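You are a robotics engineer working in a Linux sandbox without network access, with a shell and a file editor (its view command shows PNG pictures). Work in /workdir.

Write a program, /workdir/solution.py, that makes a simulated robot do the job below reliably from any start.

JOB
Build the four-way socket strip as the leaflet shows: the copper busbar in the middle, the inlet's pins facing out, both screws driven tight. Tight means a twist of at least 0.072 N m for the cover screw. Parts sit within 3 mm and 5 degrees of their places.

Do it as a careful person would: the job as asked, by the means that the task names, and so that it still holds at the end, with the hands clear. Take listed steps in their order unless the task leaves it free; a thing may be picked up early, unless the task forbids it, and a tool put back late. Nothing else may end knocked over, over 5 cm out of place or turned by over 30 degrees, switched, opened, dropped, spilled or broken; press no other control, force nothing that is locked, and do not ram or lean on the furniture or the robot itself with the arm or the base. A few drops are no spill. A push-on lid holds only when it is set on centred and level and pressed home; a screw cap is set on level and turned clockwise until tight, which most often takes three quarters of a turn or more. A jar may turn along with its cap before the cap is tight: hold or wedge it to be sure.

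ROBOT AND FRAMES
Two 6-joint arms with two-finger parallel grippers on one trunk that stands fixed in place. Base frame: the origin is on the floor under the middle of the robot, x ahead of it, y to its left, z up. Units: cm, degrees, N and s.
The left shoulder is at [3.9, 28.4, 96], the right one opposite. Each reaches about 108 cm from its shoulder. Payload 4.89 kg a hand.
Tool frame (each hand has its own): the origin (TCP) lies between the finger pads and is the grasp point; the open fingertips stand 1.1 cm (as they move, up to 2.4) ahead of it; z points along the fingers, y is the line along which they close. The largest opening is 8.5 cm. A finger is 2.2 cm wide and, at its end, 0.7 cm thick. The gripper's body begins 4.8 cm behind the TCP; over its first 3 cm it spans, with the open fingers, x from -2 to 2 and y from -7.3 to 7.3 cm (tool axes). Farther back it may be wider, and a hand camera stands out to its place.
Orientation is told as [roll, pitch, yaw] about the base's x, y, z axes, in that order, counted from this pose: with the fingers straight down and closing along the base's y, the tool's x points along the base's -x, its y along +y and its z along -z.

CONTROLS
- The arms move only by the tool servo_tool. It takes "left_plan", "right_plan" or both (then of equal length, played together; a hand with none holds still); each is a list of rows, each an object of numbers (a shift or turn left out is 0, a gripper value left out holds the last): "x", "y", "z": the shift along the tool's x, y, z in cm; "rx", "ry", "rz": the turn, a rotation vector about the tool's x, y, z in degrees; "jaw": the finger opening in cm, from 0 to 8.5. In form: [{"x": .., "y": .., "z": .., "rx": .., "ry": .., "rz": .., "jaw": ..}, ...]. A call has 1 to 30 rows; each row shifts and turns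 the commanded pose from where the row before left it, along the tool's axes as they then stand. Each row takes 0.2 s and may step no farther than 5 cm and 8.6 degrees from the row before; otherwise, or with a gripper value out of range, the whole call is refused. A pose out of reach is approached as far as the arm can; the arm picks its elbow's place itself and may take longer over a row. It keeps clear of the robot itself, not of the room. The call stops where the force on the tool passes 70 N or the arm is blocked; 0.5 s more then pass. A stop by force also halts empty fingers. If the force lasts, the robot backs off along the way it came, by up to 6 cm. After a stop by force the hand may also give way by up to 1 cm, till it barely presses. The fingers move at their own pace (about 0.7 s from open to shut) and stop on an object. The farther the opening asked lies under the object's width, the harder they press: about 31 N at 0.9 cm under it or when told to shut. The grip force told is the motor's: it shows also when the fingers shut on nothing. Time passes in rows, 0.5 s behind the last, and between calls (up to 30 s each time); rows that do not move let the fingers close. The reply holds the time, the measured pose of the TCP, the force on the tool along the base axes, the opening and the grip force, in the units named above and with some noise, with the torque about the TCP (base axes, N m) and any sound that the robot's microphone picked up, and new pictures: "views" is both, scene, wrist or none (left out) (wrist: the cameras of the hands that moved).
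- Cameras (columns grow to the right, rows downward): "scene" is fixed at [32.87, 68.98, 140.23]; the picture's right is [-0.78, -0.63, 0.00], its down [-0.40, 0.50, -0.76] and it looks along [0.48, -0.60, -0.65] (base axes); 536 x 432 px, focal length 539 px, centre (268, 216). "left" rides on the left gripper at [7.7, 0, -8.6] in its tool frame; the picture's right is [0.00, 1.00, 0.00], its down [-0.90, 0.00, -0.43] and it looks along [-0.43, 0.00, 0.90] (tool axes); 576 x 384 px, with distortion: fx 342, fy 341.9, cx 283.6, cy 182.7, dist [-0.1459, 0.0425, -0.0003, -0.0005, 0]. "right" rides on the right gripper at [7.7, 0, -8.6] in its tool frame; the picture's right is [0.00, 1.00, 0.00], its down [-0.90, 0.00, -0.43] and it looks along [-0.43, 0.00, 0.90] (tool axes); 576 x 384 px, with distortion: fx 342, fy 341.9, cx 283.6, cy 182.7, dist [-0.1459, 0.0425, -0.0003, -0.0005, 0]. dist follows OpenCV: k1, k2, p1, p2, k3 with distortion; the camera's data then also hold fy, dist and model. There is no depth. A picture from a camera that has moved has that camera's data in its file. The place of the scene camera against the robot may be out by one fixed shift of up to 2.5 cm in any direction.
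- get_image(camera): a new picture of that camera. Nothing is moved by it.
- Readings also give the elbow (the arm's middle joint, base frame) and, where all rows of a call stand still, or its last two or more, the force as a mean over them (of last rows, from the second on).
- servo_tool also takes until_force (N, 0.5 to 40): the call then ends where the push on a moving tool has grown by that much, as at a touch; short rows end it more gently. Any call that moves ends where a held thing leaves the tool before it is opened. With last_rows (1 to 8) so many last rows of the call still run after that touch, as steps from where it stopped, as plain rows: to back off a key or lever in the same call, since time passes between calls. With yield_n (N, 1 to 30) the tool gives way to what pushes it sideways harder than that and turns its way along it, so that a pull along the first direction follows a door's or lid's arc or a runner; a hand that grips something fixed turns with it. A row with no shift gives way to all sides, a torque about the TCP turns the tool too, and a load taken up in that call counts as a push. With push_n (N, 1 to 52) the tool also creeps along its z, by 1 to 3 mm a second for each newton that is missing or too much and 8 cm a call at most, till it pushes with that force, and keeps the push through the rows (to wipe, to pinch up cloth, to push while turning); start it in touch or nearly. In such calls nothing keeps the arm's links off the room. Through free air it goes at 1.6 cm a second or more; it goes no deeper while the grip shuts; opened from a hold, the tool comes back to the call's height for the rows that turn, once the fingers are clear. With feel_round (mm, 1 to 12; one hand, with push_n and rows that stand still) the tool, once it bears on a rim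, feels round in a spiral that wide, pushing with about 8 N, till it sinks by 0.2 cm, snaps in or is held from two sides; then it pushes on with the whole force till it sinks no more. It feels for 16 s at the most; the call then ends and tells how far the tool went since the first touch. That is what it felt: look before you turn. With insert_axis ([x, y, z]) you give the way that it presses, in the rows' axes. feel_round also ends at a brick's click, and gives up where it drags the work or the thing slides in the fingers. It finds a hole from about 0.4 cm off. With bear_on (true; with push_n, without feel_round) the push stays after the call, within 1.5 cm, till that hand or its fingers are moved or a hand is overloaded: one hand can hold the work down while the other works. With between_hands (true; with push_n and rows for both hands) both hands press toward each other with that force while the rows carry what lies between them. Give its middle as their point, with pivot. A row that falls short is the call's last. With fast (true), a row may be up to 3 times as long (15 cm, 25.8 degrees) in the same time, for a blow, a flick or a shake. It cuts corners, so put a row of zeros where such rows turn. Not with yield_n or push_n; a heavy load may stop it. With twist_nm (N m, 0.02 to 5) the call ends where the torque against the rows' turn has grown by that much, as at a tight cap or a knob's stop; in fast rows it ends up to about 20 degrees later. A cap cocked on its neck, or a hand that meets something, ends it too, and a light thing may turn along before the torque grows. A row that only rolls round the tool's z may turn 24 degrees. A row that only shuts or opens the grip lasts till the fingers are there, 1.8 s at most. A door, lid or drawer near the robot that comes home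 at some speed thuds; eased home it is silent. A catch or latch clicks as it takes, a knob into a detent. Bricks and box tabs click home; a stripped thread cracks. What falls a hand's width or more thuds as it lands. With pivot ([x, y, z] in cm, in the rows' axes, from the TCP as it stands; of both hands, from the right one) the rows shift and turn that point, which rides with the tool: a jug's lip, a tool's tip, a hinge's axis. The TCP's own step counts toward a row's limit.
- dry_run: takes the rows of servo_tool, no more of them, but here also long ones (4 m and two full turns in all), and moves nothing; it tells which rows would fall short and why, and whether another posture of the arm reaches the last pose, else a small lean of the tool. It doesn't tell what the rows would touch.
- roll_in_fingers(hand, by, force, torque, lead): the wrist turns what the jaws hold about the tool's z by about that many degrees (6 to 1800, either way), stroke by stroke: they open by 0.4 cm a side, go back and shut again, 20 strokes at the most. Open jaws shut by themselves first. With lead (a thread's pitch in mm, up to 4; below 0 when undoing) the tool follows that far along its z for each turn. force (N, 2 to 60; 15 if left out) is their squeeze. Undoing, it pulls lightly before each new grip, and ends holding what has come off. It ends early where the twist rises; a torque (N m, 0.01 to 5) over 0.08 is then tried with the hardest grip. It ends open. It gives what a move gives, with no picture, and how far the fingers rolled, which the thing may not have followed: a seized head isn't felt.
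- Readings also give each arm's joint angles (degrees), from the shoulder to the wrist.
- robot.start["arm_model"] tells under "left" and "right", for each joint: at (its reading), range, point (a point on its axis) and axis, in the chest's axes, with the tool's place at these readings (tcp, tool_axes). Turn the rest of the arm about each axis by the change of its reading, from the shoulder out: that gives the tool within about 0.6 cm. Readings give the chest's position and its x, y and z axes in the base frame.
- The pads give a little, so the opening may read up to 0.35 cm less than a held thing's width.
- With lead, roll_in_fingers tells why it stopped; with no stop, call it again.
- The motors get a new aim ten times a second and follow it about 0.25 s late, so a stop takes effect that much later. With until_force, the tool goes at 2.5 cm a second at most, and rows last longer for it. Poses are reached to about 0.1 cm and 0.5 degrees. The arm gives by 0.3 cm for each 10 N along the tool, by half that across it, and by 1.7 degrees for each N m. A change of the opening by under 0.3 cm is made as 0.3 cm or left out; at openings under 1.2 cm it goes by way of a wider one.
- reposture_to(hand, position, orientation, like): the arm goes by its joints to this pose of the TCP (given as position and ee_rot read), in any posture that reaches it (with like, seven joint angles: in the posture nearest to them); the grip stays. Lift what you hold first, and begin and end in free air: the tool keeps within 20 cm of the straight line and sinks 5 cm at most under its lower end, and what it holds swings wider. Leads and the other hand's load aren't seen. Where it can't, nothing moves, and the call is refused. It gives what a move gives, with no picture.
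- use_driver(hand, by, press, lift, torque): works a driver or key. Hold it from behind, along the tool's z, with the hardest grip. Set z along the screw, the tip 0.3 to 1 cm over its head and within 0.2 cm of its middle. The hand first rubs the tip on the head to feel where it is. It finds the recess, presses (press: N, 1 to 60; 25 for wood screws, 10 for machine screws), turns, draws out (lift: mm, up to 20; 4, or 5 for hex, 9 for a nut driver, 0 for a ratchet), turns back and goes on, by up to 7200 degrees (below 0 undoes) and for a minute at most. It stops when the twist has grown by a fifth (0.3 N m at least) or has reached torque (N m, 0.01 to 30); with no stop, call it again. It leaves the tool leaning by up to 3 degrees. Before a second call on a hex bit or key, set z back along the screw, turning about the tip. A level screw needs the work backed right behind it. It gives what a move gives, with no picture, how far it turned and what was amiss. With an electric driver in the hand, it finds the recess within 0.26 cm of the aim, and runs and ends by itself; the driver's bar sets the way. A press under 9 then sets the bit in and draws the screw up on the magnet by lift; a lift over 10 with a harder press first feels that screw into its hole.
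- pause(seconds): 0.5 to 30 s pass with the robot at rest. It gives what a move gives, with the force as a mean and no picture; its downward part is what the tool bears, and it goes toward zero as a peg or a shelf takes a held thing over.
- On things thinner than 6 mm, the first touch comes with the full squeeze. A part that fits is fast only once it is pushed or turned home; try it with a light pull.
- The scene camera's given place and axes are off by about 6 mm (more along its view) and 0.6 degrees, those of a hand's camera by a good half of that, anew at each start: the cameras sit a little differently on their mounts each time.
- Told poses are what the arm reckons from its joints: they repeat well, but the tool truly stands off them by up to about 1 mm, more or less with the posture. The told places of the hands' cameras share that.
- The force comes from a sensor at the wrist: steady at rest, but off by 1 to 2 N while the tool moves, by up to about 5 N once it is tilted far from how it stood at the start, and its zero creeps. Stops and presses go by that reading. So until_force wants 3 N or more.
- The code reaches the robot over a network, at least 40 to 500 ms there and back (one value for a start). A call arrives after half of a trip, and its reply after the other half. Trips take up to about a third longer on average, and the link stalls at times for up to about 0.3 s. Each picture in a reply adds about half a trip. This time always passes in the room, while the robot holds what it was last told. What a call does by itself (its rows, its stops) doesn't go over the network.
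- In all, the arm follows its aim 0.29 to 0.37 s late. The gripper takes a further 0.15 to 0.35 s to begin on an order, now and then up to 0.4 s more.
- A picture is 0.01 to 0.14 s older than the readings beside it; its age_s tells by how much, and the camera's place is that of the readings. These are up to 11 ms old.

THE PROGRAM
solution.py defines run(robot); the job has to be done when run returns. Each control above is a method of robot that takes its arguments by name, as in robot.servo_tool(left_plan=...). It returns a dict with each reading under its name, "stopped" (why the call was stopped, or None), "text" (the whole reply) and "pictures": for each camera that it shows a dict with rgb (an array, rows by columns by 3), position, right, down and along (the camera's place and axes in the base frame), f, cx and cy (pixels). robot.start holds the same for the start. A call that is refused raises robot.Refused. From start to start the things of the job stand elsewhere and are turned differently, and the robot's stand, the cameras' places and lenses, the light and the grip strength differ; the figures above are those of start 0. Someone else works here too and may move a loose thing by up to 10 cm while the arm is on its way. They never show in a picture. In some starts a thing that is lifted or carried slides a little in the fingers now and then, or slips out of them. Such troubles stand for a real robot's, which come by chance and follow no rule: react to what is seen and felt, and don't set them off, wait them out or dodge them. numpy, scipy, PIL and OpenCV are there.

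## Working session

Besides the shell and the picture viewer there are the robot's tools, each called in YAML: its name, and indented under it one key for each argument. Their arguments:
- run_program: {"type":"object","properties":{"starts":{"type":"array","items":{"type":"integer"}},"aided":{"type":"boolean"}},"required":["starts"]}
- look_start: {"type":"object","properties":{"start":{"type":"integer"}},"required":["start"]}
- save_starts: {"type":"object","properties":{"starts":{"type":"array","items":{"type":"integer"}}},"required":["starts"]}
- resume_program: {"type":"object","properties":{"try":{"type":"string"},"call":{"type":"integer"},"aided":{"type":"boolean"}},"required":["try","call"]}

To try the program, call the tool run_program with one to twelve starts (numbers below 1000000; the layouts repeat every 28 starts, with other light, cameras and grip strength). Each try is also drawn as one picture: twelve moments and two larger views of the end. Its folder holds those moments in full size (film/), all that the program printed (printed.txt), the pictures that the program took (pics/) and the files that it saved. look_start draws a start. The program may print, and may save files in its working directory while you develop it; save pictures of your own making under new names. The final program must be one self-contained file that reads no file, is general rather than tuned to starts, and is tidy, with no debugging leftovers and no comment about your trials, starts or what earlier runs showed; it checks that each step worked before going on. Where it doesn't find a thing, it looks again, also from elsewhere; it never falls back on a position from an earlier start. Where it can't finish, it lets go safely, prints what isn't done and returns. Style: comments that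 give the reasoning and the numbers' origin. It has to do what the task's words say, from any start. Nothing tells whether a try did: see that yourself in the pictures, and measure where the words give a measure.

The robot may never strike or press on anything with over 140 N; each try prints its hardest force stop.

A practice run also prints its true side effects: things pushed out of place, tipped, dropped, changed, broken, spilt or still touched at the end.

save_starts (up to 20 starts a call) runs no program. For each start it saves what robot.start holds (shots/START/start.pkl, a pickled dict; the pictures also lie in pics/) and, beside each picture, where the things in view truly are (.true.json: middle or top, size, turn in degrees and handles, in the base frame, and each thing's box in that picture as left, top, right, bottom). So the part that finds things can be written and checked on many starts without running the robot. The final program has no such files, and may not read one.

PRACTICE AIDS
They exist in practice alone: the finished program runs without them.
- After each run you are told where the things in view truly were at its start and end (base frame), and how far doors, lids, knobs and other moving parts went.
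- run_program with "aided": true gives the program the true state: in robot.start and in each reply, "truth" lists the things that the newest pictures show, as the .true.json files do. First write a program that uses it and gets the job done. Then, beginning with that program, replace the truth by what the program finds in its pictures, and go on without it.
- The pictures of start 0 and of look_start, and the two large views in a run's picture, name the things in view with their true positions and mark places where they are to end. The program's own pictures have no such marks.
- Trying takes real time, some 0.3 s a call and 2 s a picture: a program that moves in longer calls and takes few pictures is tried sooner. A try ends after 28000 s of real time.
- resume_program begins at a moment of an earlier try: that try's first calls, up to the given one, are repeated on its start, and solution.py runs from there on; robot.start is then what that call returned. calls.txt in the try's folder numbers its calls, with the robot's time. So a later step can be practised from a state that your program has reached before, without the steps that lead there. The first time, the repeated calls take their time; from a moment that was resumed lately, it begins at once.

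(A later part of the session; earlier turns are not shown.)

```bash
cd /workdir && cat src/50_hands.py src/60_bench.py
```

```text
# ---------------------------------------------------------------------------------------------
# The hands
# ---------------------------------------------------------------------------------------------


class Setback(Exception):
    """A step went wrong; looking again and trying anew may mend it."""


def tool_pose(point, yaw, tilt=0.0):
    """Fingers that close level, leaning about that line; a positive tilt lifts the camera."""
    return flat(*point, yaw) @ pose(turn=(0, tilt, 0)) @ FINGERS_DOWN


def yaw_and_tilt(T):
    return math.degrees(math.atan2(-T[0, 1], T[1, 1])), math.degrees(math.atan2(T[2, 0], -T[2, 2]))


def hand_boxes(opening):
    """The whole hand in its tool frame: fingers, body, housing, the box on that, and the camera."""
    return finger_boxes(opening) + [(oblong(4, 14.8), -9.5, -4.7), (oblong(8, 8), -20, -9.5),
                                    (oblong(2.6, 4, -4.3), -11.8, -8), (oblong(4, 4.6, 8), -11.3, -8)]


@functools.cache
def hand_points(opening):
    """Points all over the hand's skin, closer together toward the fingertips."""
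    points = []
    for outline, back, front in hand_boxes(opening):
        spacing = 0.3 if front > 0 else 0.6 if front > -4 else 1.2
        (x0, y0), (x1, y1) = outline.min(0), outline.max(0)
        lines = [np.linspace(a, b, 2 + int((b - a) / spacing)) for a, b in ((x0, x1), (y0, y1), (back, front))]
        block = np.stack(np.meshgrid(*lines, indexing="ij"), -1)
        skin = np.ones(block.shape[:3], bool)
        skin[1:-1, 1:-1, 1:-1] = False
        points.append(block[skin])
    return np.vstack(points)


class Hand:
    """One arm with its gripper and camera. Link lengths and the wrist's range are the arm model's."""

    UPPER_ARM, FOREARM = 42.5, 39.2
    ROLL_LIMIT = 170  # the last joint turns 175 degrees either way

    def __init__(self, robot, name):
        self.robot, self.name, self.side = robot, name, 1 if name == "left" else -1
        self.shoulder = np.array([6.0, 42.0 * self.side, 96.0])
        self.park = tool_pose((42, 48 * self.side, 106), 0)
        self.pads = np.eye(4)  # in the tool's frame: where they last gripped, with the axes that were level then
        self.note(robot.start)
        camera = robot.start["pictures"][name]
        self.mount = inverse(self.pose) @ framed(camera["right"], camera["down"], camera["along"], camera["position"])

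    def note(self, reply):
        self.pose = pose(reply[f"{self.name}_position"])
        self.pose[:3, :3] = Rotation.from_euler("xyz", reply[f"{self.name}_ee_rot"], degrees=True).as_matrix()
        self.pose = self.pose @ FINGERS_DOWN
        self.opening = reply[f"{self.name}_grip_width"]
        self.force = np.array(reply[f"{self.name}_force"])
        return reply

    def call(self, control, **arguments):
        try:
            return self.note(getattr(self.robot, control)(**arguments))
        except self.robot.Refused as refusal:
            raise Setback(str(refusal)) from refusal

    @property
    def is_out(self):
        return length(self.pose[:3, 3] - self.park[:3, 3]) > 5

    def posture(self, T):
        """For a tool pose: how much farther the arm could stretch, the last joint's angle, and the
        middles of the wrist's three joints."""
        last = T[:3, 3] - 24.2 * T[:3, 2]
        out = (last - self.shoulder)[:2]
        bearing = math.atan2(out[1], out[0]) + self.side * math.asin(min(1, 13.4 / length(out)))
        normal = np.array([-math.sin(bearing), math.cos(bearing), 0])  # of the plane in which the arm bends
        (x, y, z), (nx, ny, _) = T[:3, 2], normal
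        axis = unit((-z * ny, z * nx, x * ny - y * nx))  # at right angles to the tool's z and to that normal
        middle = last - 10 * axis
        first = middle + 13.4 * self.side * normal
        roll = math.degrees(math.atan2(axis @ T[:3, 1], -axis @ T[:3, 0]))
        return self.UPPER_ARM + self.FOREARM - length(first - self.shoulder), roll, np.array([last, middle, first])

    def links(self, T):
        """For a tool pose: points along the middle of the wrist and of the forearm, with the elbow up."""
        last, middle, first = self.posture(T)[2]
        back, span = unit(self.shoulder - first), length(self.shoulder - first)
        along = min(self.FOREARM, (self.FOREARM ** 2 + span ** 2 - self.UPPER_ARM ** 2) / (2 * span))
        elbow = first + along * back + math.sqrt(max(0, self.FOREARM ** 2 - along ** 2)) * unit(UP - back[2] * back)
        return np.vstack([last, np.linspace(middle, first, 3), np.linspace(first, elbow, 7)[1:]])

    def reaches(self, T, spare=0.8):
        slack, roll, _ = self.posture(T)
        return spare < slack < 55 and abs(roll) < self.ROLL_LIMIT - 3 * spare

    def can_work_at(self, T):
        """Is it in reach, with the jaws level and the wrist well above the bench?"""
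        return abs(T[2, 1]) < 0.3 and abs(yaw_and_tilt(T)[1]) < 62 and self.reaches(T)

    def within_reach(self, T):
        """T, drawn level toward the shoulder as far as need be."""
        for _ in range(4):
            T = shifted(T, max(0, 0.6 - self.posture(T)[0]) * unit((self.shoulder - T[:3, 3]) * (1, 1, 0)))
        return T

    def play(self, poses, jaw=None, views="none", **options):
        """Goes through the poses. Only a touch that was asked for may stop it."""
        for first in range(0, len(poses), 30):
            chunk = poses[first:first + 30]
            steps = [inverse(a) @ b for a, b in zip([self.pose] + chunk, chunk)]
            rows = [dict(zip(("x", "y", "z", "rx", "ry", "rz"), map(float, np.r_[step[:3, 3], rotvec(step)])))
                    for step in steps]
            if jaw is not None and first == 0:
                rows[0]["jaw"] = float(np.clip(jaw, 0, 8.5))
            reply = self.call("servo_tool", **{f"{self.name}_plan": rows}, views=views, **options)
            if reply["stopped"]:
                if not options or "left the tool" in reply["stopped"]:
                    raise Setback(reply["stopped"])
                break
        return reply

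    def go(self, *goals, step=2.0, **options):
        """Goes in straight lines; the last row stands still, so that the pose is read at rest."""
        poses = [self.pose]
        for goal in goals:
            way = inverse(poses[-1]) @ goal
            count = max(1, math.ceil(length(way[:3, 3]) / step), math.ceil(length(rotvec(way)) / 8))
            poses += on_the_way(poses[-1], goal, count)
        return self.play(poses[1:] + poses[-1:], **options)

    def touch(self, goal, force=5.0, step=0.08):
        """Goes toward the goal until something resists, and tells whether something did."""
        return bool(self.go(goal, step=step, until_force=force)["stopped"])

    def lower(self, goal, beyond, step=0.1):
        """Goes down to the goal and a little beyond, slowly at the end, unless something resists."""
        return self.touch(raised(goal, 1.0), 8, 0.5) or self.touch(raised(goal, -beyond), 5, step)

    def descend(self, *goals):
        """Goes down a way that should be free, and backs off if it is not."""
        if self.go(*goals, step=0.5, until_force=8)["stopped"]:
            self.rise(2)
            raise Setback("the hand met something on its way down")

    def rise(self, by):
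        self.go(raised(self.pose, 0.6 * by), self.within_reach(raised(self.pose, by)), step=0.9)

    def settle(self, goal, radius):
        """Brings the tool over the goal to within 0.3 mm, and points `radius` from it nearly as well.

        The joints stick on short moves, so every correction comes down afresh from 1 cm above,
        and since each arrival scatters, later corrections are averaged with the earlier ones.
        """
        for trial in range(1, 6):
            shift, turn = goal[:3, 3] - self.pose[:3, 3], rotvec(goal @ inverse(self.pose))
            if length(shift[:2]) < 0.03 and abs(shift[2]) < 0.2 and length(turn) < min(0.35, 3 / radius):
                return
            share = 1 / max(1, trial - 1)
            target = shifted(turned(self.pose, turn * share, self.pose[:3, 3]), shift * share)
            self.descend(raised(target, 1), target)

    def weigh(self, seconds):
        """The downward force on the tool, as a mean over that time at rest."""
        self.call("pause", seconds=seconds)
        return -self.force[2]

    def set_jaw(self, opening):
        self.play([self.pose], jaw=opening)

    def grip(self):
        self.set_jaw(0)
        self.pads = pose((0, 0, tip_reach(self.opening) - 0.5), (0, yaw_and_tilt(self.pose)[1], 0))

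    def back_off(self, by):
        self.go(self.pose @ pose((0, 0, -by)))

    def look(self):
        return View(self.play([self.pose], views="wrist")["pictures"][self.name], self)


# ---------------------------------------------------------------------------------------------
# The bench and what is known to be on it
# ---------------------------------------------------------------------------------------------

BENCH_TOP = 74.0
ROOM = np.array([[40.0, 130.0], [-90.0, 90.0]])  # the part of the floor plan that is mapped
WORK_AREA = np.array([[50.0, 116.0], [-75.0, 65.0]])  # all that the arms reach of the bench, and a little more
CELL = 0.1
STRAYING = 10  # how far someone else may move a thing
STOCK = ([BASE, COVER, RACK, DRIVER_BLOCK, SCREW_BLOCK, DRIVER, COPPER, BRASS, BRASS] + 4 * [INSERT] + 4 * [SHUTTER]
         + [ROCKER, INLET, CUTOUT, SURGE_BLOCK, LENS, SCREW, SCREW])
LOADED = (BASE, DRIVER_BLOCK)  # things stand loose in these, so they are rather slid than lifted


class Thing:
    """A thing whose pose follows its holder: a hand, another thing or None. It is lost until seen."""

    def __init__(self, kind):
        self.kind, self.holder, self.local, self.lost = kind, None, np.eye(4), True
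        self.first_taken_at = None
        self.missed_with = []  # tool poses at which it escaped the jaws

    def put(self, T, holder=None):
        self.holder, self.local, self.lost = holder, inverse(holder.pose) @ T if holder else T, False

    def lose(self):
        self.put(self.pose)
        self.lost = True

    @property
    def pose(self):
        return self.holder.pose @ self.local if self.holder else self.local

    @property
    def middle(self):
        return apply(self.pose, self.kind.middle)

    @property
    def root(self):
        """The thing at the bottom of the stack that this one is part of."""
        return self.holder.root if isinstance(self.holder, Thing) else self

    def rides_on(self, holder):
        return self.holder is holder or isinstance(self.holder, Thing) and self.holder.rides_on(holder)


def cells_of(points):
    """Index of the map's cells under these points."""
    return tuple(np.clip(np.round((points[..., k] - low) / CELL).astype(int), 0, round((high - low) / CELL) - 1)
                 for k, (low, high) in enumerate(ROOM))


def round_kernel(radius, cell=CELL):
    size = 2 * round(radius / cell) + 1
    return cv2.getStructuringElement(cv2.MORPH_ELLIPSE, (size, size))


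def clash(kind, T, other):
    """Would a thing of that kind at T take up the same room as the other one? Pockets don't count."""
    def inside(a, at_a, b, at_b):
        core = 0.8 * a.points[::5] + 0.2 * a.middle
        return b.contains(apply(inverse(at_b) @ at_a, np.vstack([core, 0.5 * (core + a.middle)]))).mean() > 0.15
    pair = {kind, other.kind}
    if len(pair) == 1 and length(apply(T, kind.middle) - other.middle) < 0.6:  # thin things hardly overlap even so
        return True
    if T[2, 3] > BENCH_TOP + 0.2 and (pair & {BASE, RACK, DRIVER_BLOCK, COVER} or pair == {INSERT, SHUTTER}):
        return False
    return inside(kind, T, other.kind, other.pose) or inside(other.kind, other.pose, kind, T)


class Obstacles:
    """The height of everything on the bench, widened by margins."""

    UNDER_LINK = np.c_[np.vstack([disc(12), disc(6, corners=10), (0, 0)]), np.full(31, -6)]  # the arm is 12 cm thick

    def __init__(self, heights):
        self.heights, self.widened = heights, {}

    def clear_of(self, points, margin, gap):
        if margin not in self.widened:
            self.widened[margin] = cv2.dilate(self.heights, round_kernel(margin))
        return (points[:, 2] > self.widened[margin][cells_of(points)] + gap).all()

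    def admit(self, hand, T, opening, margin, gap):
        """Is there room for the hand at T, and for its arm?"""
        return (self.clear_of(apply(T, hand_points(round(opening, 1))), margin, gap)
                and self.clear_of((hand.links(T)[:, None] + self.UNDER_LINK).reshape(-1, 3), 0.75, 1))


class Bench:
    def __init__(self):
        self.stock = [Thing(kind) for kind in STOCK]
        self.on_mat = np.ones(np.round(np.ptp(ROOM, axis=1) / CELL).astype(int), bool)
        self.clutter = np.full(self.on_mat.shape, BENCH_TOP - 0.2, np.float32)  # fingertips may graze the mat

    @property
    def things(self):
        return [thing for thing in self.stock if not thing.root.lost]

    @property
    def lost(self):
        return [thing for thing in self.stock if thing.lost]

    def all(self, kind):
        return [thing for thing in self.stock if thing.kind is kind]

    def carried_by(self, holder):
        """The things that move with a hand or a thing, the thing itself included."""
        return [thing for thing in self.stock if thing is holder or thing.rides_on(holder)]

    def others(self, *but):
        """Kind and pose of the things, but for these and what they carry."""
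        left_out = [thing for holder in but for thing in self.carried_by(holder)]
        return [(thing.kind, thing.pose) for thing in self.things if thing not in left_out]

    def shape_of(self, thing):
        """A thing's shape together with what stands in it."""
        parts = [(part.kind, inverse(thing.pose) @ part.pose) for part in self.stock
                 if part.rides_on(thing) and part.kind is not SCREW]
        return assembled(thing.kind, tuple((kind, *np.round([*T[:3, 3], yaw_of(T)], 2)) for kind, T in parts))

    def floor(self, points):
        """The bench's height at these points, and NaN beside it."""
        return np.where(self.on_mat[cells_of(points)], BENCH_TOP, np.nan)

    def map_room(self, views):
        """Maps how far the mat goes, and what stands on it besides the known things (leaflet, bins)."""
        cell = 0.5
        grid = grid_over(ROOM, cell)
        signs = paint_signs(views, np.dstack([grid, np.full(grid.shape[:2], BENCH_TOP)]), [PAINT_NUMBER["mat"]], ())
        mat = cv2.morphologyEx(np.uint8(np.fmax.reduce(signs) > 0.5), cv2.MORPH_OPEN, round_kernel(1, cell))
        outline = cv2.fillConvexPoly(np.zeros_like(mat), cv2.convexHull(cv2.findNonZero(mat)), 1)
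        known = cv2.dilate(self.heights(bare=True), round_kernel(1.5))[cells_of(grid)] > BENCH_TOP
        unknown = np.uint8((mat == 0) & ~known & (np.cumsum(outline, axis=0) > 0))
        unknown = cv2.morphologyEx(unknown, cv2.MORPH_OPEN, round_kernel(3, cell))
        # Only a thing's foot shows where it stands. It is taken to rise from there as steeply as
        # the leaflet does, the tallest of them.
        rise = np.zeros(mat.shape, np.float32)
        for row in range(1, len(rise)):
            rise[row] = unknown[row] * np.minimum(rise[row - 1] + 3 * cell, 28)
        inner = cv2.erode(outline, round_kernel(1, cell), borderValue=0)
        size = self.on_mat.shape[::-1]
        self.on_mat = cv2.resize(inner, size, interpolation=cv2.INTER_NEAREST) > 0
        self.clutter = BENCH_TOP - 0.2 + cv2.resize(rise, size, interpolation=cv2.INTER_NEAREST)

    def heights(self, but=(), bare=False):
        """The map of the known things; unless `bare`, also of the clutter and of where lost things may be."""
        heights = np.zeros_like(self.clutter)
        prisms = [apply(T, corners) for kind, T in self.others(*but) for corners in kind.corners]
        for thing in () if bare else self.lost:
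            around = (apply(thing.pose, thing.kind.hull)[:, None, :2] + disc(2 * STRAYING)).reshape(-1, 2)
            prisms.append(np.c_[around, np.full(len(around), BENCH_TOP + 4.5)])
        for corners in sorted(prisms, key=lambda corners: corners[:, 2].max()):
            outline = np.round((corners[:, :2] - ROOM[:, 0])[:, ::-1] * 16 / CELL).astype(np.int32)
            cv2.fillConvexPoly(heights, cv2.convexHull(outline), float(corners[:, 2].max()), shift=4)
        return heights if bare else np.maximum(heights, self.clutter)

    def obstacles(self, *but):
        return Obstacles(self.heights(but))

    def room_around(self, *but):
        """For each cell, the distance to the nearest thing or to the mat's edge."""
        free = np.uint8(self.on_mat & (self.heights(but) <= BENCH_TOP))
        return cv2.distanceTransform(free, cv2.DIST_L2, 5) * CELL

    def free_places(self, thing, rest, yaws, cost, enough=3.5):
        """For each yaw the most open place for a thing, allowing for `cost` of its outline's points.

        Gives (merit, pose), best first. Room counts up to `enough`; upright fingers can use 3.5 cm.
        """
        grid, room = grid_over(WORK_AREA, 1.0), self.room_around(thing)
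        half = np.ptp(apply(rest, thing.kind.hull), axis=0)[:2] / 2
        footprint = np.array([*itertools.product(*(np.linspace(-h, h, 2 + int(h)) for h in half))])
        places = []
        for yaw in yaws:
            points = grid[:, :, None] + footprint @ flat(0, 0, 0, yaw)[:2, :2].T
            free = room[cells_of(points)].min(2)
            merit = np.where(free > 1.1, np.minimum(free, enough) - cost(points), -np.inf)
            merit -= 0.02 * length(grid - thing.middle[:2])
            if thing.kind in LOADED:
                start = apply(thing.pose, np.c_[footprint, np.zeros(len(footprint))])[:, :2]
                way = [room[cells_of(start + share * (points - start))].min(2) for share in np.arange(0.2, 1, 0.2)]
                merit -= 4 * (np.min(way, axis=0) < 1)
            best = np.unravel_index(np.argmax(merit), merit.shape)
            if np.isfinite(merit[best]):
                places.append((merit[best], flat(*grid[best], BENCH_TOP, yaw) @ rest))
        return sorted(places, key=lambda place: -place[0])

    def review(self, views):
        """Gives up as lost what these views should show plainly but don't."""
        for thing in [thing for thing in self.things if not thing.holder]:
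            shape = self.shape_of(thing)
            others = self.others(thing) + [(lost.kind, lost.pose) for lost in self.lost]  # those may be lying on it
            near = [view for view in views
                    if length(view.camera[:3, 3] - thing.middle) < 35 and view.shows(thing.middle[None], others)[0]]
            if len(near) > 1 and fit(shape, thing.pose, near, ON_BENCH, others, 0.5)[1] < 0.15:
                thing.lose()

    def take_stock(self, views, area=WORK_AREA, least=0.27, fallen=False):
        """Seeks the lost things in these views; `fallen` ones also tipped over or on top of others.

        Large things come first, so that they are no longer mistaken for small ones.
        """
        for kind in dict.fromkeys(thing.kind for thing in self.lost):
            self._accept(kind, self._in_holder(kind, views), 0.2 if kind is DRIVER else 0.45)
            lost = [thing for thing in self.all(kind) if thing.lost]
            if lost:
                shape, others = self.shape_of(lost[0]), self.others()
                fits = search(shape, kind.rests[:None if fallen else 1], views, area, self.floor, others, len(lost) + 5)
                if fallen:  # a freer fit is always a little better, hence the handicap
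                    best = [T for _, T in sorted(fits, key=lambda found: -found[0])[:3]]
                    fits += [(quality - 0.08, T) for quality, T in self._on_others(shape, lost, best, views, area)]
                # The leaflet has long white edges and grey drawings, so more is asked of the cover and the base.
                white = PAINT_NUMBER["white"] in shape.paints
                self._accept(kind, fits, 0.6 if white else 0.45 if kind is BASE else least)

    def _on_others(self, shape, lost, guesses, views, area):
        """Fits in any pose: on or against other things, where the lost things were last, and near the guesses."""
        others, tops = self.others(), cv2.dilate(self.heights(bare=True), round_kernel(0.4))
        tops = np.where(cv2.dilate(tops, round_kernel(1.5)) > 0, np.maximum(tops, BENCH_TOP), np.nan)
        fits = search(shape, lost[0].kind.rests, views, area, lambda at: tops[cells_of(at)], others, 3, ANY_POSE)

        def refit(guess, doubt):
            T, quality = fit(shape, guess, views, ANY_POSE, others, doubt)
            return quality * judge(shape, T, views, others), T

        fits += [refit(guess, doubt) for guess in [thing.pose for thing in lost] + guesses for doubt in (0, 0.7)]
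        # What leans on another thing is higher than it was guessed to be, and may take two fits to get there.
        best = sorted(fits, key=lambda found: -found[0])[:3]
        return fits + [refit(raised(T, by), doubt) for _, T in best for by, doubt in ((0, 0), (0.5, 0.4))]

    def is_supported(self, kind, T):
        """Would it neither float nor be sunk in the bench at T?"""
        points, tops = apply(T, kind.points), cv2.dilate(self.heights(bare=True), round_kernel(0.4))
        gaps = points[:, 2] - np.maximum(tops[cells_of(points)], BENCH_TOP)
        return points[:, 2].min() > BENCH_TOP - 0.3 and gaps.min() < 0.4

    def _accept(self, kind, fits, least):
        """Gives the lost things of that kind the best of these places at which they can be."""
        # Where the jaws have shut on nothing before, it is likely a look-alike.
        misses = np.array([tool[:2, 3] for thing in self.all(kind) for tool in thing.missed_with]).reshape(-1, 2)
        fits = [(quality - min(0.08 * np.sum(length(misses - T[:2, 3]) < 4), 0.24), T) for quality, T in fits]
        for quality, T in sorted(fits, key=lambda found: -found[0]):
            thing = next((thing for thing in self.all(kind) if thing.lost), None)
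            if (thing and quality > least and self.is_supported(kind, T)
                    and not any(clash(kind, T, other) for other in self.things)):
                thing.put(T, self.all(DRIVER_BLOCK)[0] if kind is DRIVER and T[2, 2] > 0.9 else None)
                thing.quality = quality  # DEV

    def _in_holder(self, kind, views):
        """Fits of the screwdriver in its block, or of a busbar in the rack."""
        def tried(shape, T):
            return max((fit(shape, T, views, ON_BENCH, self.others(), doubt)[::-1] for doubt in (0, 0.6)),
                       key=lambda found: found[0])

        fits = []
        for holder in self.things:
            if kind is DRIVER and holder.kind is DRIVER_BLOCK:
                fits += [tried(DRIVER, holder.pose @ flat(0, 0, BLOCK_FLOOR, yaw)) for yaw in (0, 20, 40)]
            if kind in (COPPER, BRASS) and holder.kind is RACK:
                for groove in (holder.pose @ pose((0, y, POCKET_FLOOR)) for y in RACK_GROOVES):
                    metals = {metal: tried(metal, groove) for metal in (COPPER, BRASS)}
                    fits += [metals[kind]] * (metals[kind] is max(metals.values(), key=lambda found: found[0]))
        return fits
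```

```bash
cd /workdir && cat src/70_grasps.py src/80_worker.py
```

```text
# ---------------------------------------------------------------------------------------------
# Choosing a grasp
# ---------------------------------------------------------------------------------------------

UPRIGHT = (0, -10, 10, -20, 20)  # tilts at which the camera still judges a seat well
ANY_TILT = (0, -15, 15, -25, 25, -35, 35, -42, 42, -47, 47, 55)
RELEASE = 0.55  # by which the jaws open to let go; a change under 0.3 is not made truly
SKEWS = (-15, 15, -30, 30, -45, 45, -60, 60)
DEPTHS = (0.45, 0.52, 0.7, 0.85, 1.0, 1.3, 1.7, 2.2, 2.8, 3.5)  # of the fingertips under a handle's top
PAD = np.array([(x, 0, -back) for x in np.arange(-1.05, 1.1, 0.1) for back in np.arange(0.05, 3.7, 0.1)])


class Grasp(NamedTuple):
    hand: Hand
    tool: np.ndarray  # in the thing's frame as it lies
    held: np.ndarray  # the thing in the tool's frame, once the jaws have squared it
    width: float
    opening: float  # on the way in
    goal: np.ndarray


@functools.cache
def pad_places(half_length, deepest, tilt, depths):
    """Ways to lay a pad on a face that it may go down by `deepest`.

    Each is (merit, place of the pad's tip along the face and in height over its top). The merit
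    grows with the area touched, up to the 4 square cm beyond which the grip is no firmer.
    """
    pad, places = apply(tool_pose((0, 0, 0), 0, tilt), PAD)[:, ::2], []
    for depth in sorted({min(depth, deepest) for depth in depths}):
        height = 1.1 * abs(math.sin(math.radians(tilt))) - depth
        on = pad[pad[:, 1] + height < 0, 0]
        # A screw's head is so short that an upright pad covers it even when it is well off centre.
        play = 0.9 if half_length < 0.3 and abs(tilt) < 10 else half_length
        for share in (0, -0.35, 0.35, -0.7, 0.7) if len(on) else ():
            along = share * play - on.mean()
            area = 0.01 * np.sum(np.abs(on + along) < half_length)
            if area > min(0.3, 0.25 * half_length * deepest):
                places.append((0.5 * math.log(min(area, 4)) - 0.6 * abs(share), along, height))
    return places


def holds(thing, tilts, skews):
    """Ways to grip a thing as it lies, best first: (merit, tool pose, width, normal of the gripped faces)."""
    T, found = thing.pose, []
    underside = apply(T, thing.kind.hull)[:, 2].min()
    most_level = min(abs((T @ frame)[2, 1]) for frame, _ in thing.kind.handles)
    for rank, (frame, size) in enumerate(thing.kind.handles):
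        frame = T @ frame
        if abs(frame[2, 1]) > min(most_level + 0.15, 0.5):
            continue
        centre, yaw = frame[:3, 3], yaw_and_tilt(frame)[0]
        half_length, half_height = (np.abs(axis @ frame[:3, :3]) @ size / 2 for axis in (flat(0, 0, 0, yaw)[:3, 0], UP))
        low = centre[2] + half_height - underside < 0.9  # a screw is taken with the fingertips on the mat
        foot, top = ((underside + 0.02, centre[2] + 0.1) if low
                     else (max(centre[2] - half_height, underside + 0.25), centre[2] + half_height))
        off_balance = length((centre - thing.middle)[:2]) + 0.1 * (rank > 0) + 10 * abs(frame[2, 1])
        for tilt, flip, skew in itertools.product(tilts, (0, 180), skews):
            lean = tool_pose((0, 0, 0), yaw + flip + skew, tilt)
            missed = sum(length(rotvec(inverse(lean) @ tool)) < 12 for tool in thing.missed_with)
            # Jaws that come askew meet the thing while they are wider open, and so stand higher.
            first_met = min(8.5, (size[1] + 2.2 * math.sin(math.radians(abs(skew)))) / math.cos(math.radians(skew)))
            depths = DEPTHS[-1:] if low else [d for d in DEPTHS if d > 0.44 + tip_reach(size[1]) - tip_reach(first_met)]
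            for merit, along, height in pad_places(round(half_length, 2), round(top - foot, 2), tilt, tuple(depths)):
                tip = tool_pose((along, 0, top + height), 0, tilt) @ pose((0, 0, -tip_reach(size[1])))
                found.append((merit - 0.12 * off_balance - (tilt / 50) ** 2 - abs(skew) / 30 - missed,
                              flat(*centre[:2], 0, yaw + flip + skew) @ tip, size[1],
                              frame[:3, 1] * (-1 if flip else 1)))
    return sorted(found, key=lambda hold: -hold[0])


def plan_grasp(bench, hands, thing, goals, tilts=ANY_TILT, skews=(0,), tightest=0.3, tilt_cost=0.0,
               allows=lambda hand, there, goal: True):
    """The best grasp with which a hand can take the thing and leave it at one of the goals.

    With a skew the jaws come at the thing askew and square it as they shut, which lets a leaning
    hand reach farther. `tightest` is the least room that the fingers need at the goal, and
    `allows` may ask more of the tool's pose there.
    """
    with_it, without_it = bench.obstacles(), bench.obstacles(thing)
    best, best_merit = None, -np.inf

    def room(obstacles, hand, T, opening, least):
        """A bonus of up to 0.5 for the room around the hand; minus infinity if it has none."""
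        grades = (0.75, 0.12, 0.5), (0.3, 0.12, 0.35), (0.1, 0.12, 0.25), (0, 0, 0)
        return next((bonus for margin, gap, bonus in grades
                     if margin >= least and obstacles.admit(hand, T, opening, margin, gap)), -np.inf)

    for merit, tool, width, normal in holds(thing, tilts, skews):
        if merit + 1.1 < best_merit:
            break
        able = [hand for hand in hands if hand.reaches(tool)]
        if not able or not without_it.admit(able[0], tool, width, 0.1, 0.12):
            continue
        squaring = turn_between(normal, tool[:3, 1])
        held = inverse(tool) @ turned(thing.pose, squaring, apply(tool, tip_reach(width) * UP))
        slacks = (2.5, 4, 6) if length(squaring) > 10 else (2, 1.4, 0.9)
        for hand in able:
            openings = [width + slack for slack in slacks if width + slack < 8.6]
            bonus, opening = max((room(with_it, hand, tool, opening, 0.3), opening) for opening in openings)
            for goal in goals:
                there = goal @ inverse(held)
                total = merit + bonus - tilt_cost * abs(yaw_and_tilt(there)[1]) + 0.1 * hand.is_out
                if total + 0.5 > best_merit and hand.can_work_at(there) and allows(hand, there, goal):
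                    total += room(without_it, hand, there, width + RELEASE, tightest)
                    total -= 0.0005 * abs(hand.posture(tool)[1] - hand.posture(there)[1])
                    if total > best_merit:
                        best, best_merit = Grasp(hand, inverse(thing.pose) @ tool, held, width, opening, goal), total
    return best


# ---------------------------------------------------------------------------------------------
# Looking, taking and setting down
# ---------------------------------------------------------------------------------------------

EASY_REACH = 84  # from a shoulder, over the bench; upright fingers reach 90, and leaning ones 106
SLIGHT_TURNS = np.array([0, -12, 12, -24, 24])
HEADROOM = 3.0  # under what is carried: it may slide down in the fingers by the length that they hold
MEETING_PLACE = (68, 0, BENCH_TOP + 14)  # of the hands: between them, and well inside the bench's edge


class Worker:
    """What the two hands can do on the bench. One works at a time, while the other is parked."""

    def __init__(self, robot):
        self.robot, self.bench = robot, Bench()
        self.hands = [Hand(robot, "left"), Hand(robot, "right")]
        self.vain_searches = 0

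    def travel(self, hand, goal, jaw=None):
        """Takes the hand from a pose above the things to another, as low as there is room."""
        for other in self.hands:
            if other is not hand and other.is_out and goal is not hand.park and not self.bench.carried_by(other):
                self.travel(other, other.park)
        load = self.bench.carried_by(hand)
        obstacles, start = self.bench.obstacles(*self.hands), hand.pose
        carried = np.vstack([np.empty((0, 3))] + [apply(inverse(start) @ t.pose, t.kind.points[::3]) for t in load])
        (yaw, tilt), (end_yaw, end_tilt) = yaw_and_tilt(start), yaw_and_tilt(goal)
        short = wrap(end_yaw - yaw)
        turns = short, short - math.copysign(360, short)
        for height, turn in itertools.product(BENCH_TOP + np.arange(8, 44, 4), turns):
            stations = np.array([[*start[:3, 3], yaw, tilt], [*start[:2, 3], max(start[2, 3], height), yaw, tilt],
                                 [*goal[:2, 3], max(goal[2, 3], height), yaw + turn, end_tilt],
                                 [*goal[:3, 3], yaw + turn, end_tilt]])
            legs = []
            for a, b in zip(stations, stations[1:]):
                count = math.ceil(max(length((b - a)[:3]) / 3.2, length((b - a)[3:]) / 6.5))
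                legs.append([hand.within_reach(tool_pose(s[:3], *s[3:])) for s in np.linspace(a, b, count + 1)[1:]])
            rolls = [hand.posture(T)[1] for T in [start] + sum(legs, [])]
            limit = max(hand.ROLL_LIMIT, abs(rolls[0])) + 3
            if (np.abs(np.diff(rolls, append=rolls[-1])) < 90).all() and max(map(abs, rolls)) < limit and all(
                    obstacles.admit(hand, T, opening, 1.5, 1.0) and obstacles.clear_of(apply(T, carried), 1.5, HEADROOM)
                    for T in legs[1] for opening in {hand.opening, jaw or hand.opening}):
                hand.go(*sum(legs, [])[:-1], goal, step=4.5, jaw=jaw)
                return
        raise Setback("there is no free way for the hand")

    def viewpoints(self, hand, point, distance):
        """Poses from which the hand's camera looks at a point."""
        obstacles = self.bench.obstacles()
        for yaw, tilt in itertools.product(range(-180, 180, 30), (0, -20, 20, 40)):
            T = tool_pose((0, 0, 0), yaw, tilt)
            T = shifted(T, point - apply(T @ hand.mount, distance * UP))
            if hand.reaches(T, 2) and obstacles.admit(hand, T, 8.5, 1.5, 2.5):
                yield T

    def look_round(self, point, count, distance, hands=None):
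        """Views of a point from sides as different as can be reached."""
        for distance in distance + np.arange(0, 30, 5):
            poses, hand = max((([*self.viewpoints(hand, point, distance)], hand) for hand in hands or self.hands),
                              key=lambda found: len(found[0]) + 5 * found[1].is_out)
            if len(poses) >= 2 * count:
                break
        chosen = []
        for _ in range(min(count, len(poses))):
            chosen.append(max(poses, key=lambda T: min([length(rotvec(inverse(T) @ other)) for other in chosen] + [100])
                              - 0.1 * length(rotvec(inverse(T) @ hand.pose))))
        chosen.sort(key=lambda T: hand.posture(T)[1] * (1 if hand.posture(hand.pose)[1] < 0 else -1))
        views = []
        for T in chosen:
            self.travel(hand, T, jaw=8.5)
            views.append(hand.look())
        return views

    def overview(self, aside=0):
        """Views of the whole bench from 30 cm above it, four from each hand."""
        views = []
        for hand in self.hands:
            outer, inner = (36, 10) if hand.side > 0 else (-44, -16)
            for x, y, tilt in ((61, outer, 0), (61, inner, 0), (81, inner, -6), (81, outer, -6)):
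                T = tool_pose((x - abs(aside) / 3, y + aside, BENCH_TOP + 30), -aside, tilt)
                self.travel(hand, hand.within_reach(T), jaw=8.5)
                views.append(hand.look())
        return views

    def look_for(self, things, least):
        """Seeks each thing from close by, around the place where it was last."""
        for thing in things:
            thing.lose()
            middle = np.r_[np.clip(thing.middle[:2], *WORK_AREA.T), BENCH_TOP]
            views = self.look_round(middle, 3, 22 + thing.kind.radius / 2)
            self.bench.review(views)
            area = middle[:2, None] + np.array([-1, 1]) * (STRAYING + 3 + thing.kind.radius)
            self.bench.take_stock(views, area, least, fallen=True)
            self.note("looked for", thing.kind.name, least, thing.lost or (_f(thing.quality), _f(thing.pose)), [t.kind.name for t in self.bench.lost])  # DEV

    def search_bench(self):
        """Seeks the lost things all over the bench, from other places each time."""
        for aside in (0, 10, -10):
            sought = self.bench.lost
            if sought:
                self.bench.take_stock(self.overview(aside), fallen=True)
                self.look_for([thing for thing in sought if not thing.lost], 0.3)
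        self.bench.stock = [thing for thing in self.bench.stock  # the job can be done without those two
                            if not (thing.lost and thing.kind in (RACK, SCREW_BLOCK))]
        if self.bench.lost:
            self.vain_searches += 1
            raise Setback(f"the {self.bench.lost[0].kind.name} is nowhere to be seen")

    def find_lost(self):
        self.look_for(self.bench.lost, 0.42)
        self.search_bench()

    def confirm(self, thing, views):
        """Corrects a thing's pose by these views, and tells whether it still is about where it was."""
        kind, before, others = thing.kind, thing.pose, self.bench.others(thing)
        start = right_way_round(kind, before, views, others)
        fits = [fit(self.bench.shape_of(thing), start, views, ON_BENCH, others, doubt) for doubt in (0, 0.7)]
        T, quality = max(fits, key=lambda found: found[1] - 0.1 * length((found[0] - start)[:3, 3]))
        self.note("confirm", kind.name, quality, inverse(before) @ T, *[f[1] for f in fits])  # DEV
        if quality < 0.3:
            thing.lose()
            raise Setback(f"the {kind.name} is no longer where it was")
        if kind is LENS and T[2, 2] > 0.9:  # it is round, so its yaw means nothing
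            T = T @ flat(0, 0, 0, yaw_of(before) - yaw_of(T))
        thing.put(right_way_round(kind, T, views, others))
        return length((T - before)[:3, 3]) < 0.8 and length(rotvec(inverse(before) @ thing.pose)) < 12

    def take(self, thing, grasp, lift=True):
        """Picks a thing up, unless a last look shows it elsewhere. Tells whether it did."""
        hand = grasp.hand
        self.travel(hand, hand.within_reach(raised(thing.pose @ grasp.tool, 7)), jaw=grasp.opening)
        if not self.confirm(thing.root, [hand.look()]):
            return False
        target = thing.pose @ grasp.tool
        on_mat = apply(target, hand_points(round(grasp.width, 1)))[:, 2].min() < BENCH_TOP + 0.1
        thing.missed_with.append(target)  # until it proves good
        hand.go(raised(target, 4.5))
        hand.lower(target, *((0.3, 0.1) if on_mat else (0, 0.2)))
        if hand.pose[2, 3] > target[2, 3] + 0.25:
            thing.root.lose()
            raise Setback(f"the fingers met something on the way to the {thing.kind.name}")
        hand.grip()
        if thing.first_taken_at is None:
            thing.first_taken_at = thing.pose
        # The jaws centre and square the thing; its other offsets stay as they were on the bench.
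        miss = target[:3, :3].T @ ((target - hand.pose)[:3, 3] * (1, 1, not on_mat))
        thing.put(hand.pose @ pose(miss * (1, 0, 1)) @ grasp.held, hand)
        self.note("gripped", thing.kind.name, hand.opening, grasp.width, inverse(hand.pose) @ target)  # DEV
        if lift:
            hand.rise(9 if thing.kind is DRIVER else 4.5)
        if not max(0.08, grasp.width - 0.35) < hand.opening < grasp.width + 0.6:
            raise Setback(f"the {thing.kind.name} is not in the jaws as it should be")
        thing.missed_with.clear()
        return True

    def fetch(self, thing, plan, hands):
        """Gets a thing into one of these hands with a grasp made by `plan`, moving it first if none suits."""
        for _ in range(7):
            grasp = plan()
            self.note("plan", thing.kind.name, grasp)  # DEV
            if not grasp:
                self.bring_near(thing.root, plan, hands)
            elif self.take(thing, grasp):
                return grasp
        raise Setback(f"the {thing.kind.name} could not be taken")

    def measure_held(self, thing, view):
        """Finds how a thing sits in the jaws. A slide down can be allowed for, but no other shift."""
        hand = thing.holder
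        pads = hand.pose @ hand.pads
        T, quality = fit_in_jaws(thing.kind, thing.pose, view, self.bench.others(thing), pads)
        self.note("held", thing.kind.name, quality, inverse(pads) @ T @ inverse(thing.pose) @ pads)  # DEV
        across = (apply(T, thing.kind.middle) - thing.middle) @ pads[:3, :2]
        if quality < 0.28 or (length(across) > 0.22 and thing.kind is not DRIVER):
            raise Setback(f"the {thing.kind.name} has shifted in the fingers")
        thing.put(T, hand)

    def let_go(self, thing, T, holder=None):
        hand = thing.holder
        hand.set_jaw(hand.opening + RELEASE)
        thing.put(T, holder)
        hand.rise(7)

    def set_down(self, thing, goal):
        hand, target = thing.holder, goal @ inverse(thing.local)
        self.travel(hand, hand.within_reach(raised(target, 4.5)))
        hand.lower(target, 0.8)
        self.note("set down", hand.pose[2, 3] - target[2, 3])  # DEV
        self.let_go(thing, goal)

    def open_places(self, thing, rest, hands, suits=lambda T: True):
        """Places for a thing with room around it, within easy reach of these hands if possible."""
        def beyond_reach(points):
            return 0.5 * sum(np.maximum(length(points.mean(2) - hand.shoulder[:2]) - EASY_REACH, 0) for hand in hands)

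        yaws = yaw_of(thing.pose) + SLIGHT_TURNS if thing.kind in LOADED else range(0, 360, 30)
        places = []
        for enough in (3.5, 8, 14):  # a leaning hand needs room for its whole length
            places += [T for _, T in self.bench.free_places(thing, rest, yaws, beyond_reach, enough) if suits(T)]
            if len(places) > (0 if thing.kind in LOADED else 3):
                break
        return places if thing.kind in LOADED else [alike for T in places for alike in thing.kind.alike(T)]

    def put_aside(self, thing):
        """Sets a held thing down on the bench in any way that it can lie; failing that, leaning toward one."""
        hand, obstacles = thing.holder, self.bench.obstacles(thing)
        for lean, rest in itertools.product((0, 30, -30), thing.kind.rests):
            for goal in self.open_places(thing, rest, [hand]):
                goal = turned(goal, lean * (goal @ inverse(thing.local))[:3, 1], apply(goal, thing.kind.middle))
                goal = raised(goal, BENCH_TOP - apply(goal, thing.kind.hull)[:, 2].min())
                there = goal @ inverse(thing.local)
                if (hand.can_work_at(there)
                        and obstacles.admit(hand, raised(there, 0.5), hand.opening + RELEASE, 0.3, 0)):
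                    return self.set_down(thing, goal)
        raise Setback(f"there is no place to put the {thing.kind.name} down")

    def can_slide(self, thing, grasp):
        obstacles = self.bench.obstacles(thing)
        return thing.kind in LOADED and all(
            obstacles.clear_of(apply(T, thing.kind.points), 0.3, 0)
            and obstacles.admit(grasp.hand, T @ inverse(grasp.held), grasp.width, 0.3, 0.12)
            for T in on_the_way(thing.pose, grasp.goal, 20))

    def move(self, thing, goals):
        """Takes a thing to one of these poses on the bench; tells whether any grasp allows that."""
        for skews in ((0,), SKEWS) if goals else ():
            grasp = plan_grasp(self.bench, self.hands, thing, goals, ANY_TILT, skews)
            if not grasp:
                continue
            slides = self.can_slide(thing, grasp)
            tips_over = angle_between(thing.pose[2, :3], grasp.goal[2, :3]) > 30
            self.note("move", thing.kind.name, grasp, slides)  # DEV
            if not self.take(thing, grasp, lift=not slides):
                return True
            if slides:
                grasp.hand.go(grasp.goal @ inverse(thing.local), step=0.8)
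                self.let_go(thing, grasp.goal)
            else:
                self.set_down(thing, grasp.goal)
            if tips_over:
                self.look_for([thing], 0.3)
                self.search_bench()
            return True
        return False

    def meeting(self, thing, taker):
        """Where a long thing, held by its side, can be taken by its top: the hands lean toward each other.

        Gives the giver's pose, the taker's in the thing's frame, and the width that the taker grips.
        """
        giver, handles, found = thing.holder, thing.kind.handles, []
        for yaw, lean, flip, (frame, size) in itertools.product(range(0, 360, 20), (-45, 45), (0, 180), handles):
            T = flat(*MEETING_PLACE, yaw) @ pose(turn=lean * X) @ pose(-thing.kind.middle)
            grip = frame @ tool_pose((0, 0, tip_reach(size[1]) - 0.1 * size[2]), flip)
            poses = {giver: T @ inverse(thing.local), taker: T @ grip}
            if frame[2, 2] > 0.9 and all(hand.reaches(at, 5) and at[2, 2] < -0.5 and at[1, 2] * hand.side < -0.5
                                         for hand, at in poses.items()):
                giving, taking = (apply(at, hand_points(6.0)) for at in poses.values())
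                if KDTree(giving).query(taking)[0].min() > 1.5:
                    effort = sum(abs(hand.posture(at)[1]) for hand, at in poses.items()) + 10 * abs(frame[0, 3])
                    found.append((effort, poses[giver], grip, size[1]))
        if not found:
            raise Setback(f"the hands cannot pass the {thing.kind.name} to each other")
        return min(found, key=lambda meeting: meeting[0])[1:]

    def hand_over(self, thing):
        giver, kind = thing.holder, thing.kind
        taker = next(hand for hand in self.hands if hand is not giver)
        for last_try in (False, True):
            giving, grip, width = self.meeting(thing, taker)
            self.travel(giver, giving)
            self.travel(taker, thing.pose @ grip @ pose((0, 0, -14)), jaw=min(width + 3, 8.5))
            try:
                taker.back_off(-9)
                views = [taker.look()]
                spread = 0.3, 0.1, 0.3, 0.1, 8, 0.1  # it may have shifted and swung between the pads
                T, quality = fit(kind, thing.pose, views, spread, (), 0.7, giver.pose @ giver.pads)
                self.note("offered", quality, inverse(thing.pose) @ T, len(kind.marks) and mark_contrast(kind, T, views, ()))  # DEV
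                thing.put(T if quality > 0.3 else thing.pose, giver)
                if len(kind.marks) and mark_contrast(kind, thing.pose, views, ()) < 0.25 and not last_try:
                    thing.put(thing.pose @ turned(np.eye(4), 180 * X, kind.middle), giver)  # that was its underside
                    continue
                taker.go(thing.pose @ grip, step=0.6)
                taker.grip()
                if taker.opening > 0.08:
                    thing.put(thing.pose, taker)
                    return giver.set_jaw(giver.opening + 2)
            finally:
                (taker if thing.holder is giver else giver).back_off(14)
        raise Setback(f"the other hand missed the {kind.name}")

    def stand_up(self, thing):
        """Stands a thing that is too long for the jaws up from its side; tells whether any grasp allows that."""
        grasp = plan_grasp(self.bench, self.hands, thing, [raised(thing.pose, 8)], UPRIGHT)
        if grasp and self.take(thing, grasp):
            self.hand_over(thing)
            self.put_aside(thing)
            self.look_for([thing], 0.3)
            self.search_bench()
        return grasp is not None

    def hooks(self, cover, thing, pull):
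        """Poses of the hollow cover with its closed end behind a thing, from which it can be pulled that far."""
        out = min(((thing.middle - hand.shoulder)[:2] for hand in self.hands), key=length)
        with_it, without_it = self.bench.obstacles(cover), self.bench.obstacles(cover, thing)
        for turn in (0, -15, 15, -30, 30, -45, 45):
            heading = flat(*thing.middle[:2], BENCH_TOP, math.degrees(math.atan2(out[1], out[0])) + turn)
            behind = apply(inverse(heading) @ thing.pose, thing.kind.hull)[:, 0].max() + 1
            for height in (0, 0.8, 1.5):  # the cover slopes by 15 degrees, so that only this end is low
                hook = heading @ pose((behind, 0, height), 15 * Y) @ pose(-COVER.hull[:, 0].max() * X)
                edges = apply(hook, COVER.points)
                if with_it.clear_of(edges, 0.3, 0) and all(without_it.clear_of(edges - way * heading[:3, 0], 0.3, 0)
                                                           for way in range(pull + 1)):
                    yield hook
                    break

    def rake_in(self, thing):
        """Draws a thing that is out of reach nearer with the cover; tells whether there is a way to."""
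        def back(hook):
            return -unit(hook[:3, 0] * (1, 1, 0))

        def allows(hand, there, hook):
            return all(obstacles.admit(hand, shifted(there, way * back(hook)), 6, 0.3, 1) for way in range(pull, 0, -4))

        cover = self.bench.all(COVER)[0]
        pull = next((pull for pull in (14, 10, 6) if [*self.hooks(cover, thing, pull)]), 0)
        if cover.holder or thing is cover or not pull:
            return False
        hooks, obstacles = [*self.hooks(cover, thing, pull)], self.bench.obstacles(cover, thing)
        plan = functools.partial(plan_grasp, self.bench, self.hands, cover, hooks, allows=allows)
        hand, *_, hook = self.fetch(cover, plan, self.hands)
        self.travel(hand, shifted(hook @ inverse(cover.local), 7 * UP + 3 * back(hook)))
        self.measure_held(cover, hand.look())
        hooked = hook @ inverse(cover.local)
        hand.descend(raised(hooked, 4.5), hooked)
        self.note("hooked", inverse(hooked) @ hand.pose, hand.force, pull)  # DEV
        hand.go(shifted(hooked, pull * back(hook)), step=0.8)
        thing.put(shifted(thing.pose, pull * back(hook)))
        hand.rise(7)
        self.put_aside(cover)
        self.look_for([thing], 0.3)
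        self.search_bench()
        return True

    def make_room(self, thing):
        """Moves a neighbour out of the fingers' way, unless it is one of the fixtures; tells whether it did."""
        outline = KDTree(apply(thing.pose, thing.kind.points)[:, :2])
        gaps = {other: outline.query(apply(other.pose, other.kind.points)[:, :2])[0].min()
                for other in self.bench.things
                if not (other is thing or other.holder or other.kind in (RACK, SCREW_BLOCK, DRIVER_BLOCK))}
        return any(self.move(other, self.open_places(other, other.kind.rests[0], self.hands))
                   for other in sorted(gaps, key=gaps.get) if gaps[other] < 3)

    def bring_near(self, thing, plan, hands):
        """Moves a thing that is too far, hemmed in or tipped over to where `plan` finds a grasp.

        Failing that, it is turned onto a side, from which it may be stood up, or at least brought nearer.
        """
        def suits(goal):
            before = thing.pose
            thing.put(goal)
            grasp = plan()
            thing.put(before)
            return grasp is not None

        if thing.kind in (COPPER, BRASS, COVER) and abs(thing.pose[2, 2]) < 0.5 and self.stand_up(thing):
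            return
        usual, *tipped = thing.kind.rests
        if not (self.move(thing, self.open_places(thing, usual, hands, suits))
                or any(self.move(thing, self.open_places(thing, rest, hands)) for rest in tipped or [usual])
                or self.rake_in(thing) or self.make_room(thing)):
            thing.lose()
            raise Setback(f"no hand can take the {thing.kind.name} where it lies")
```

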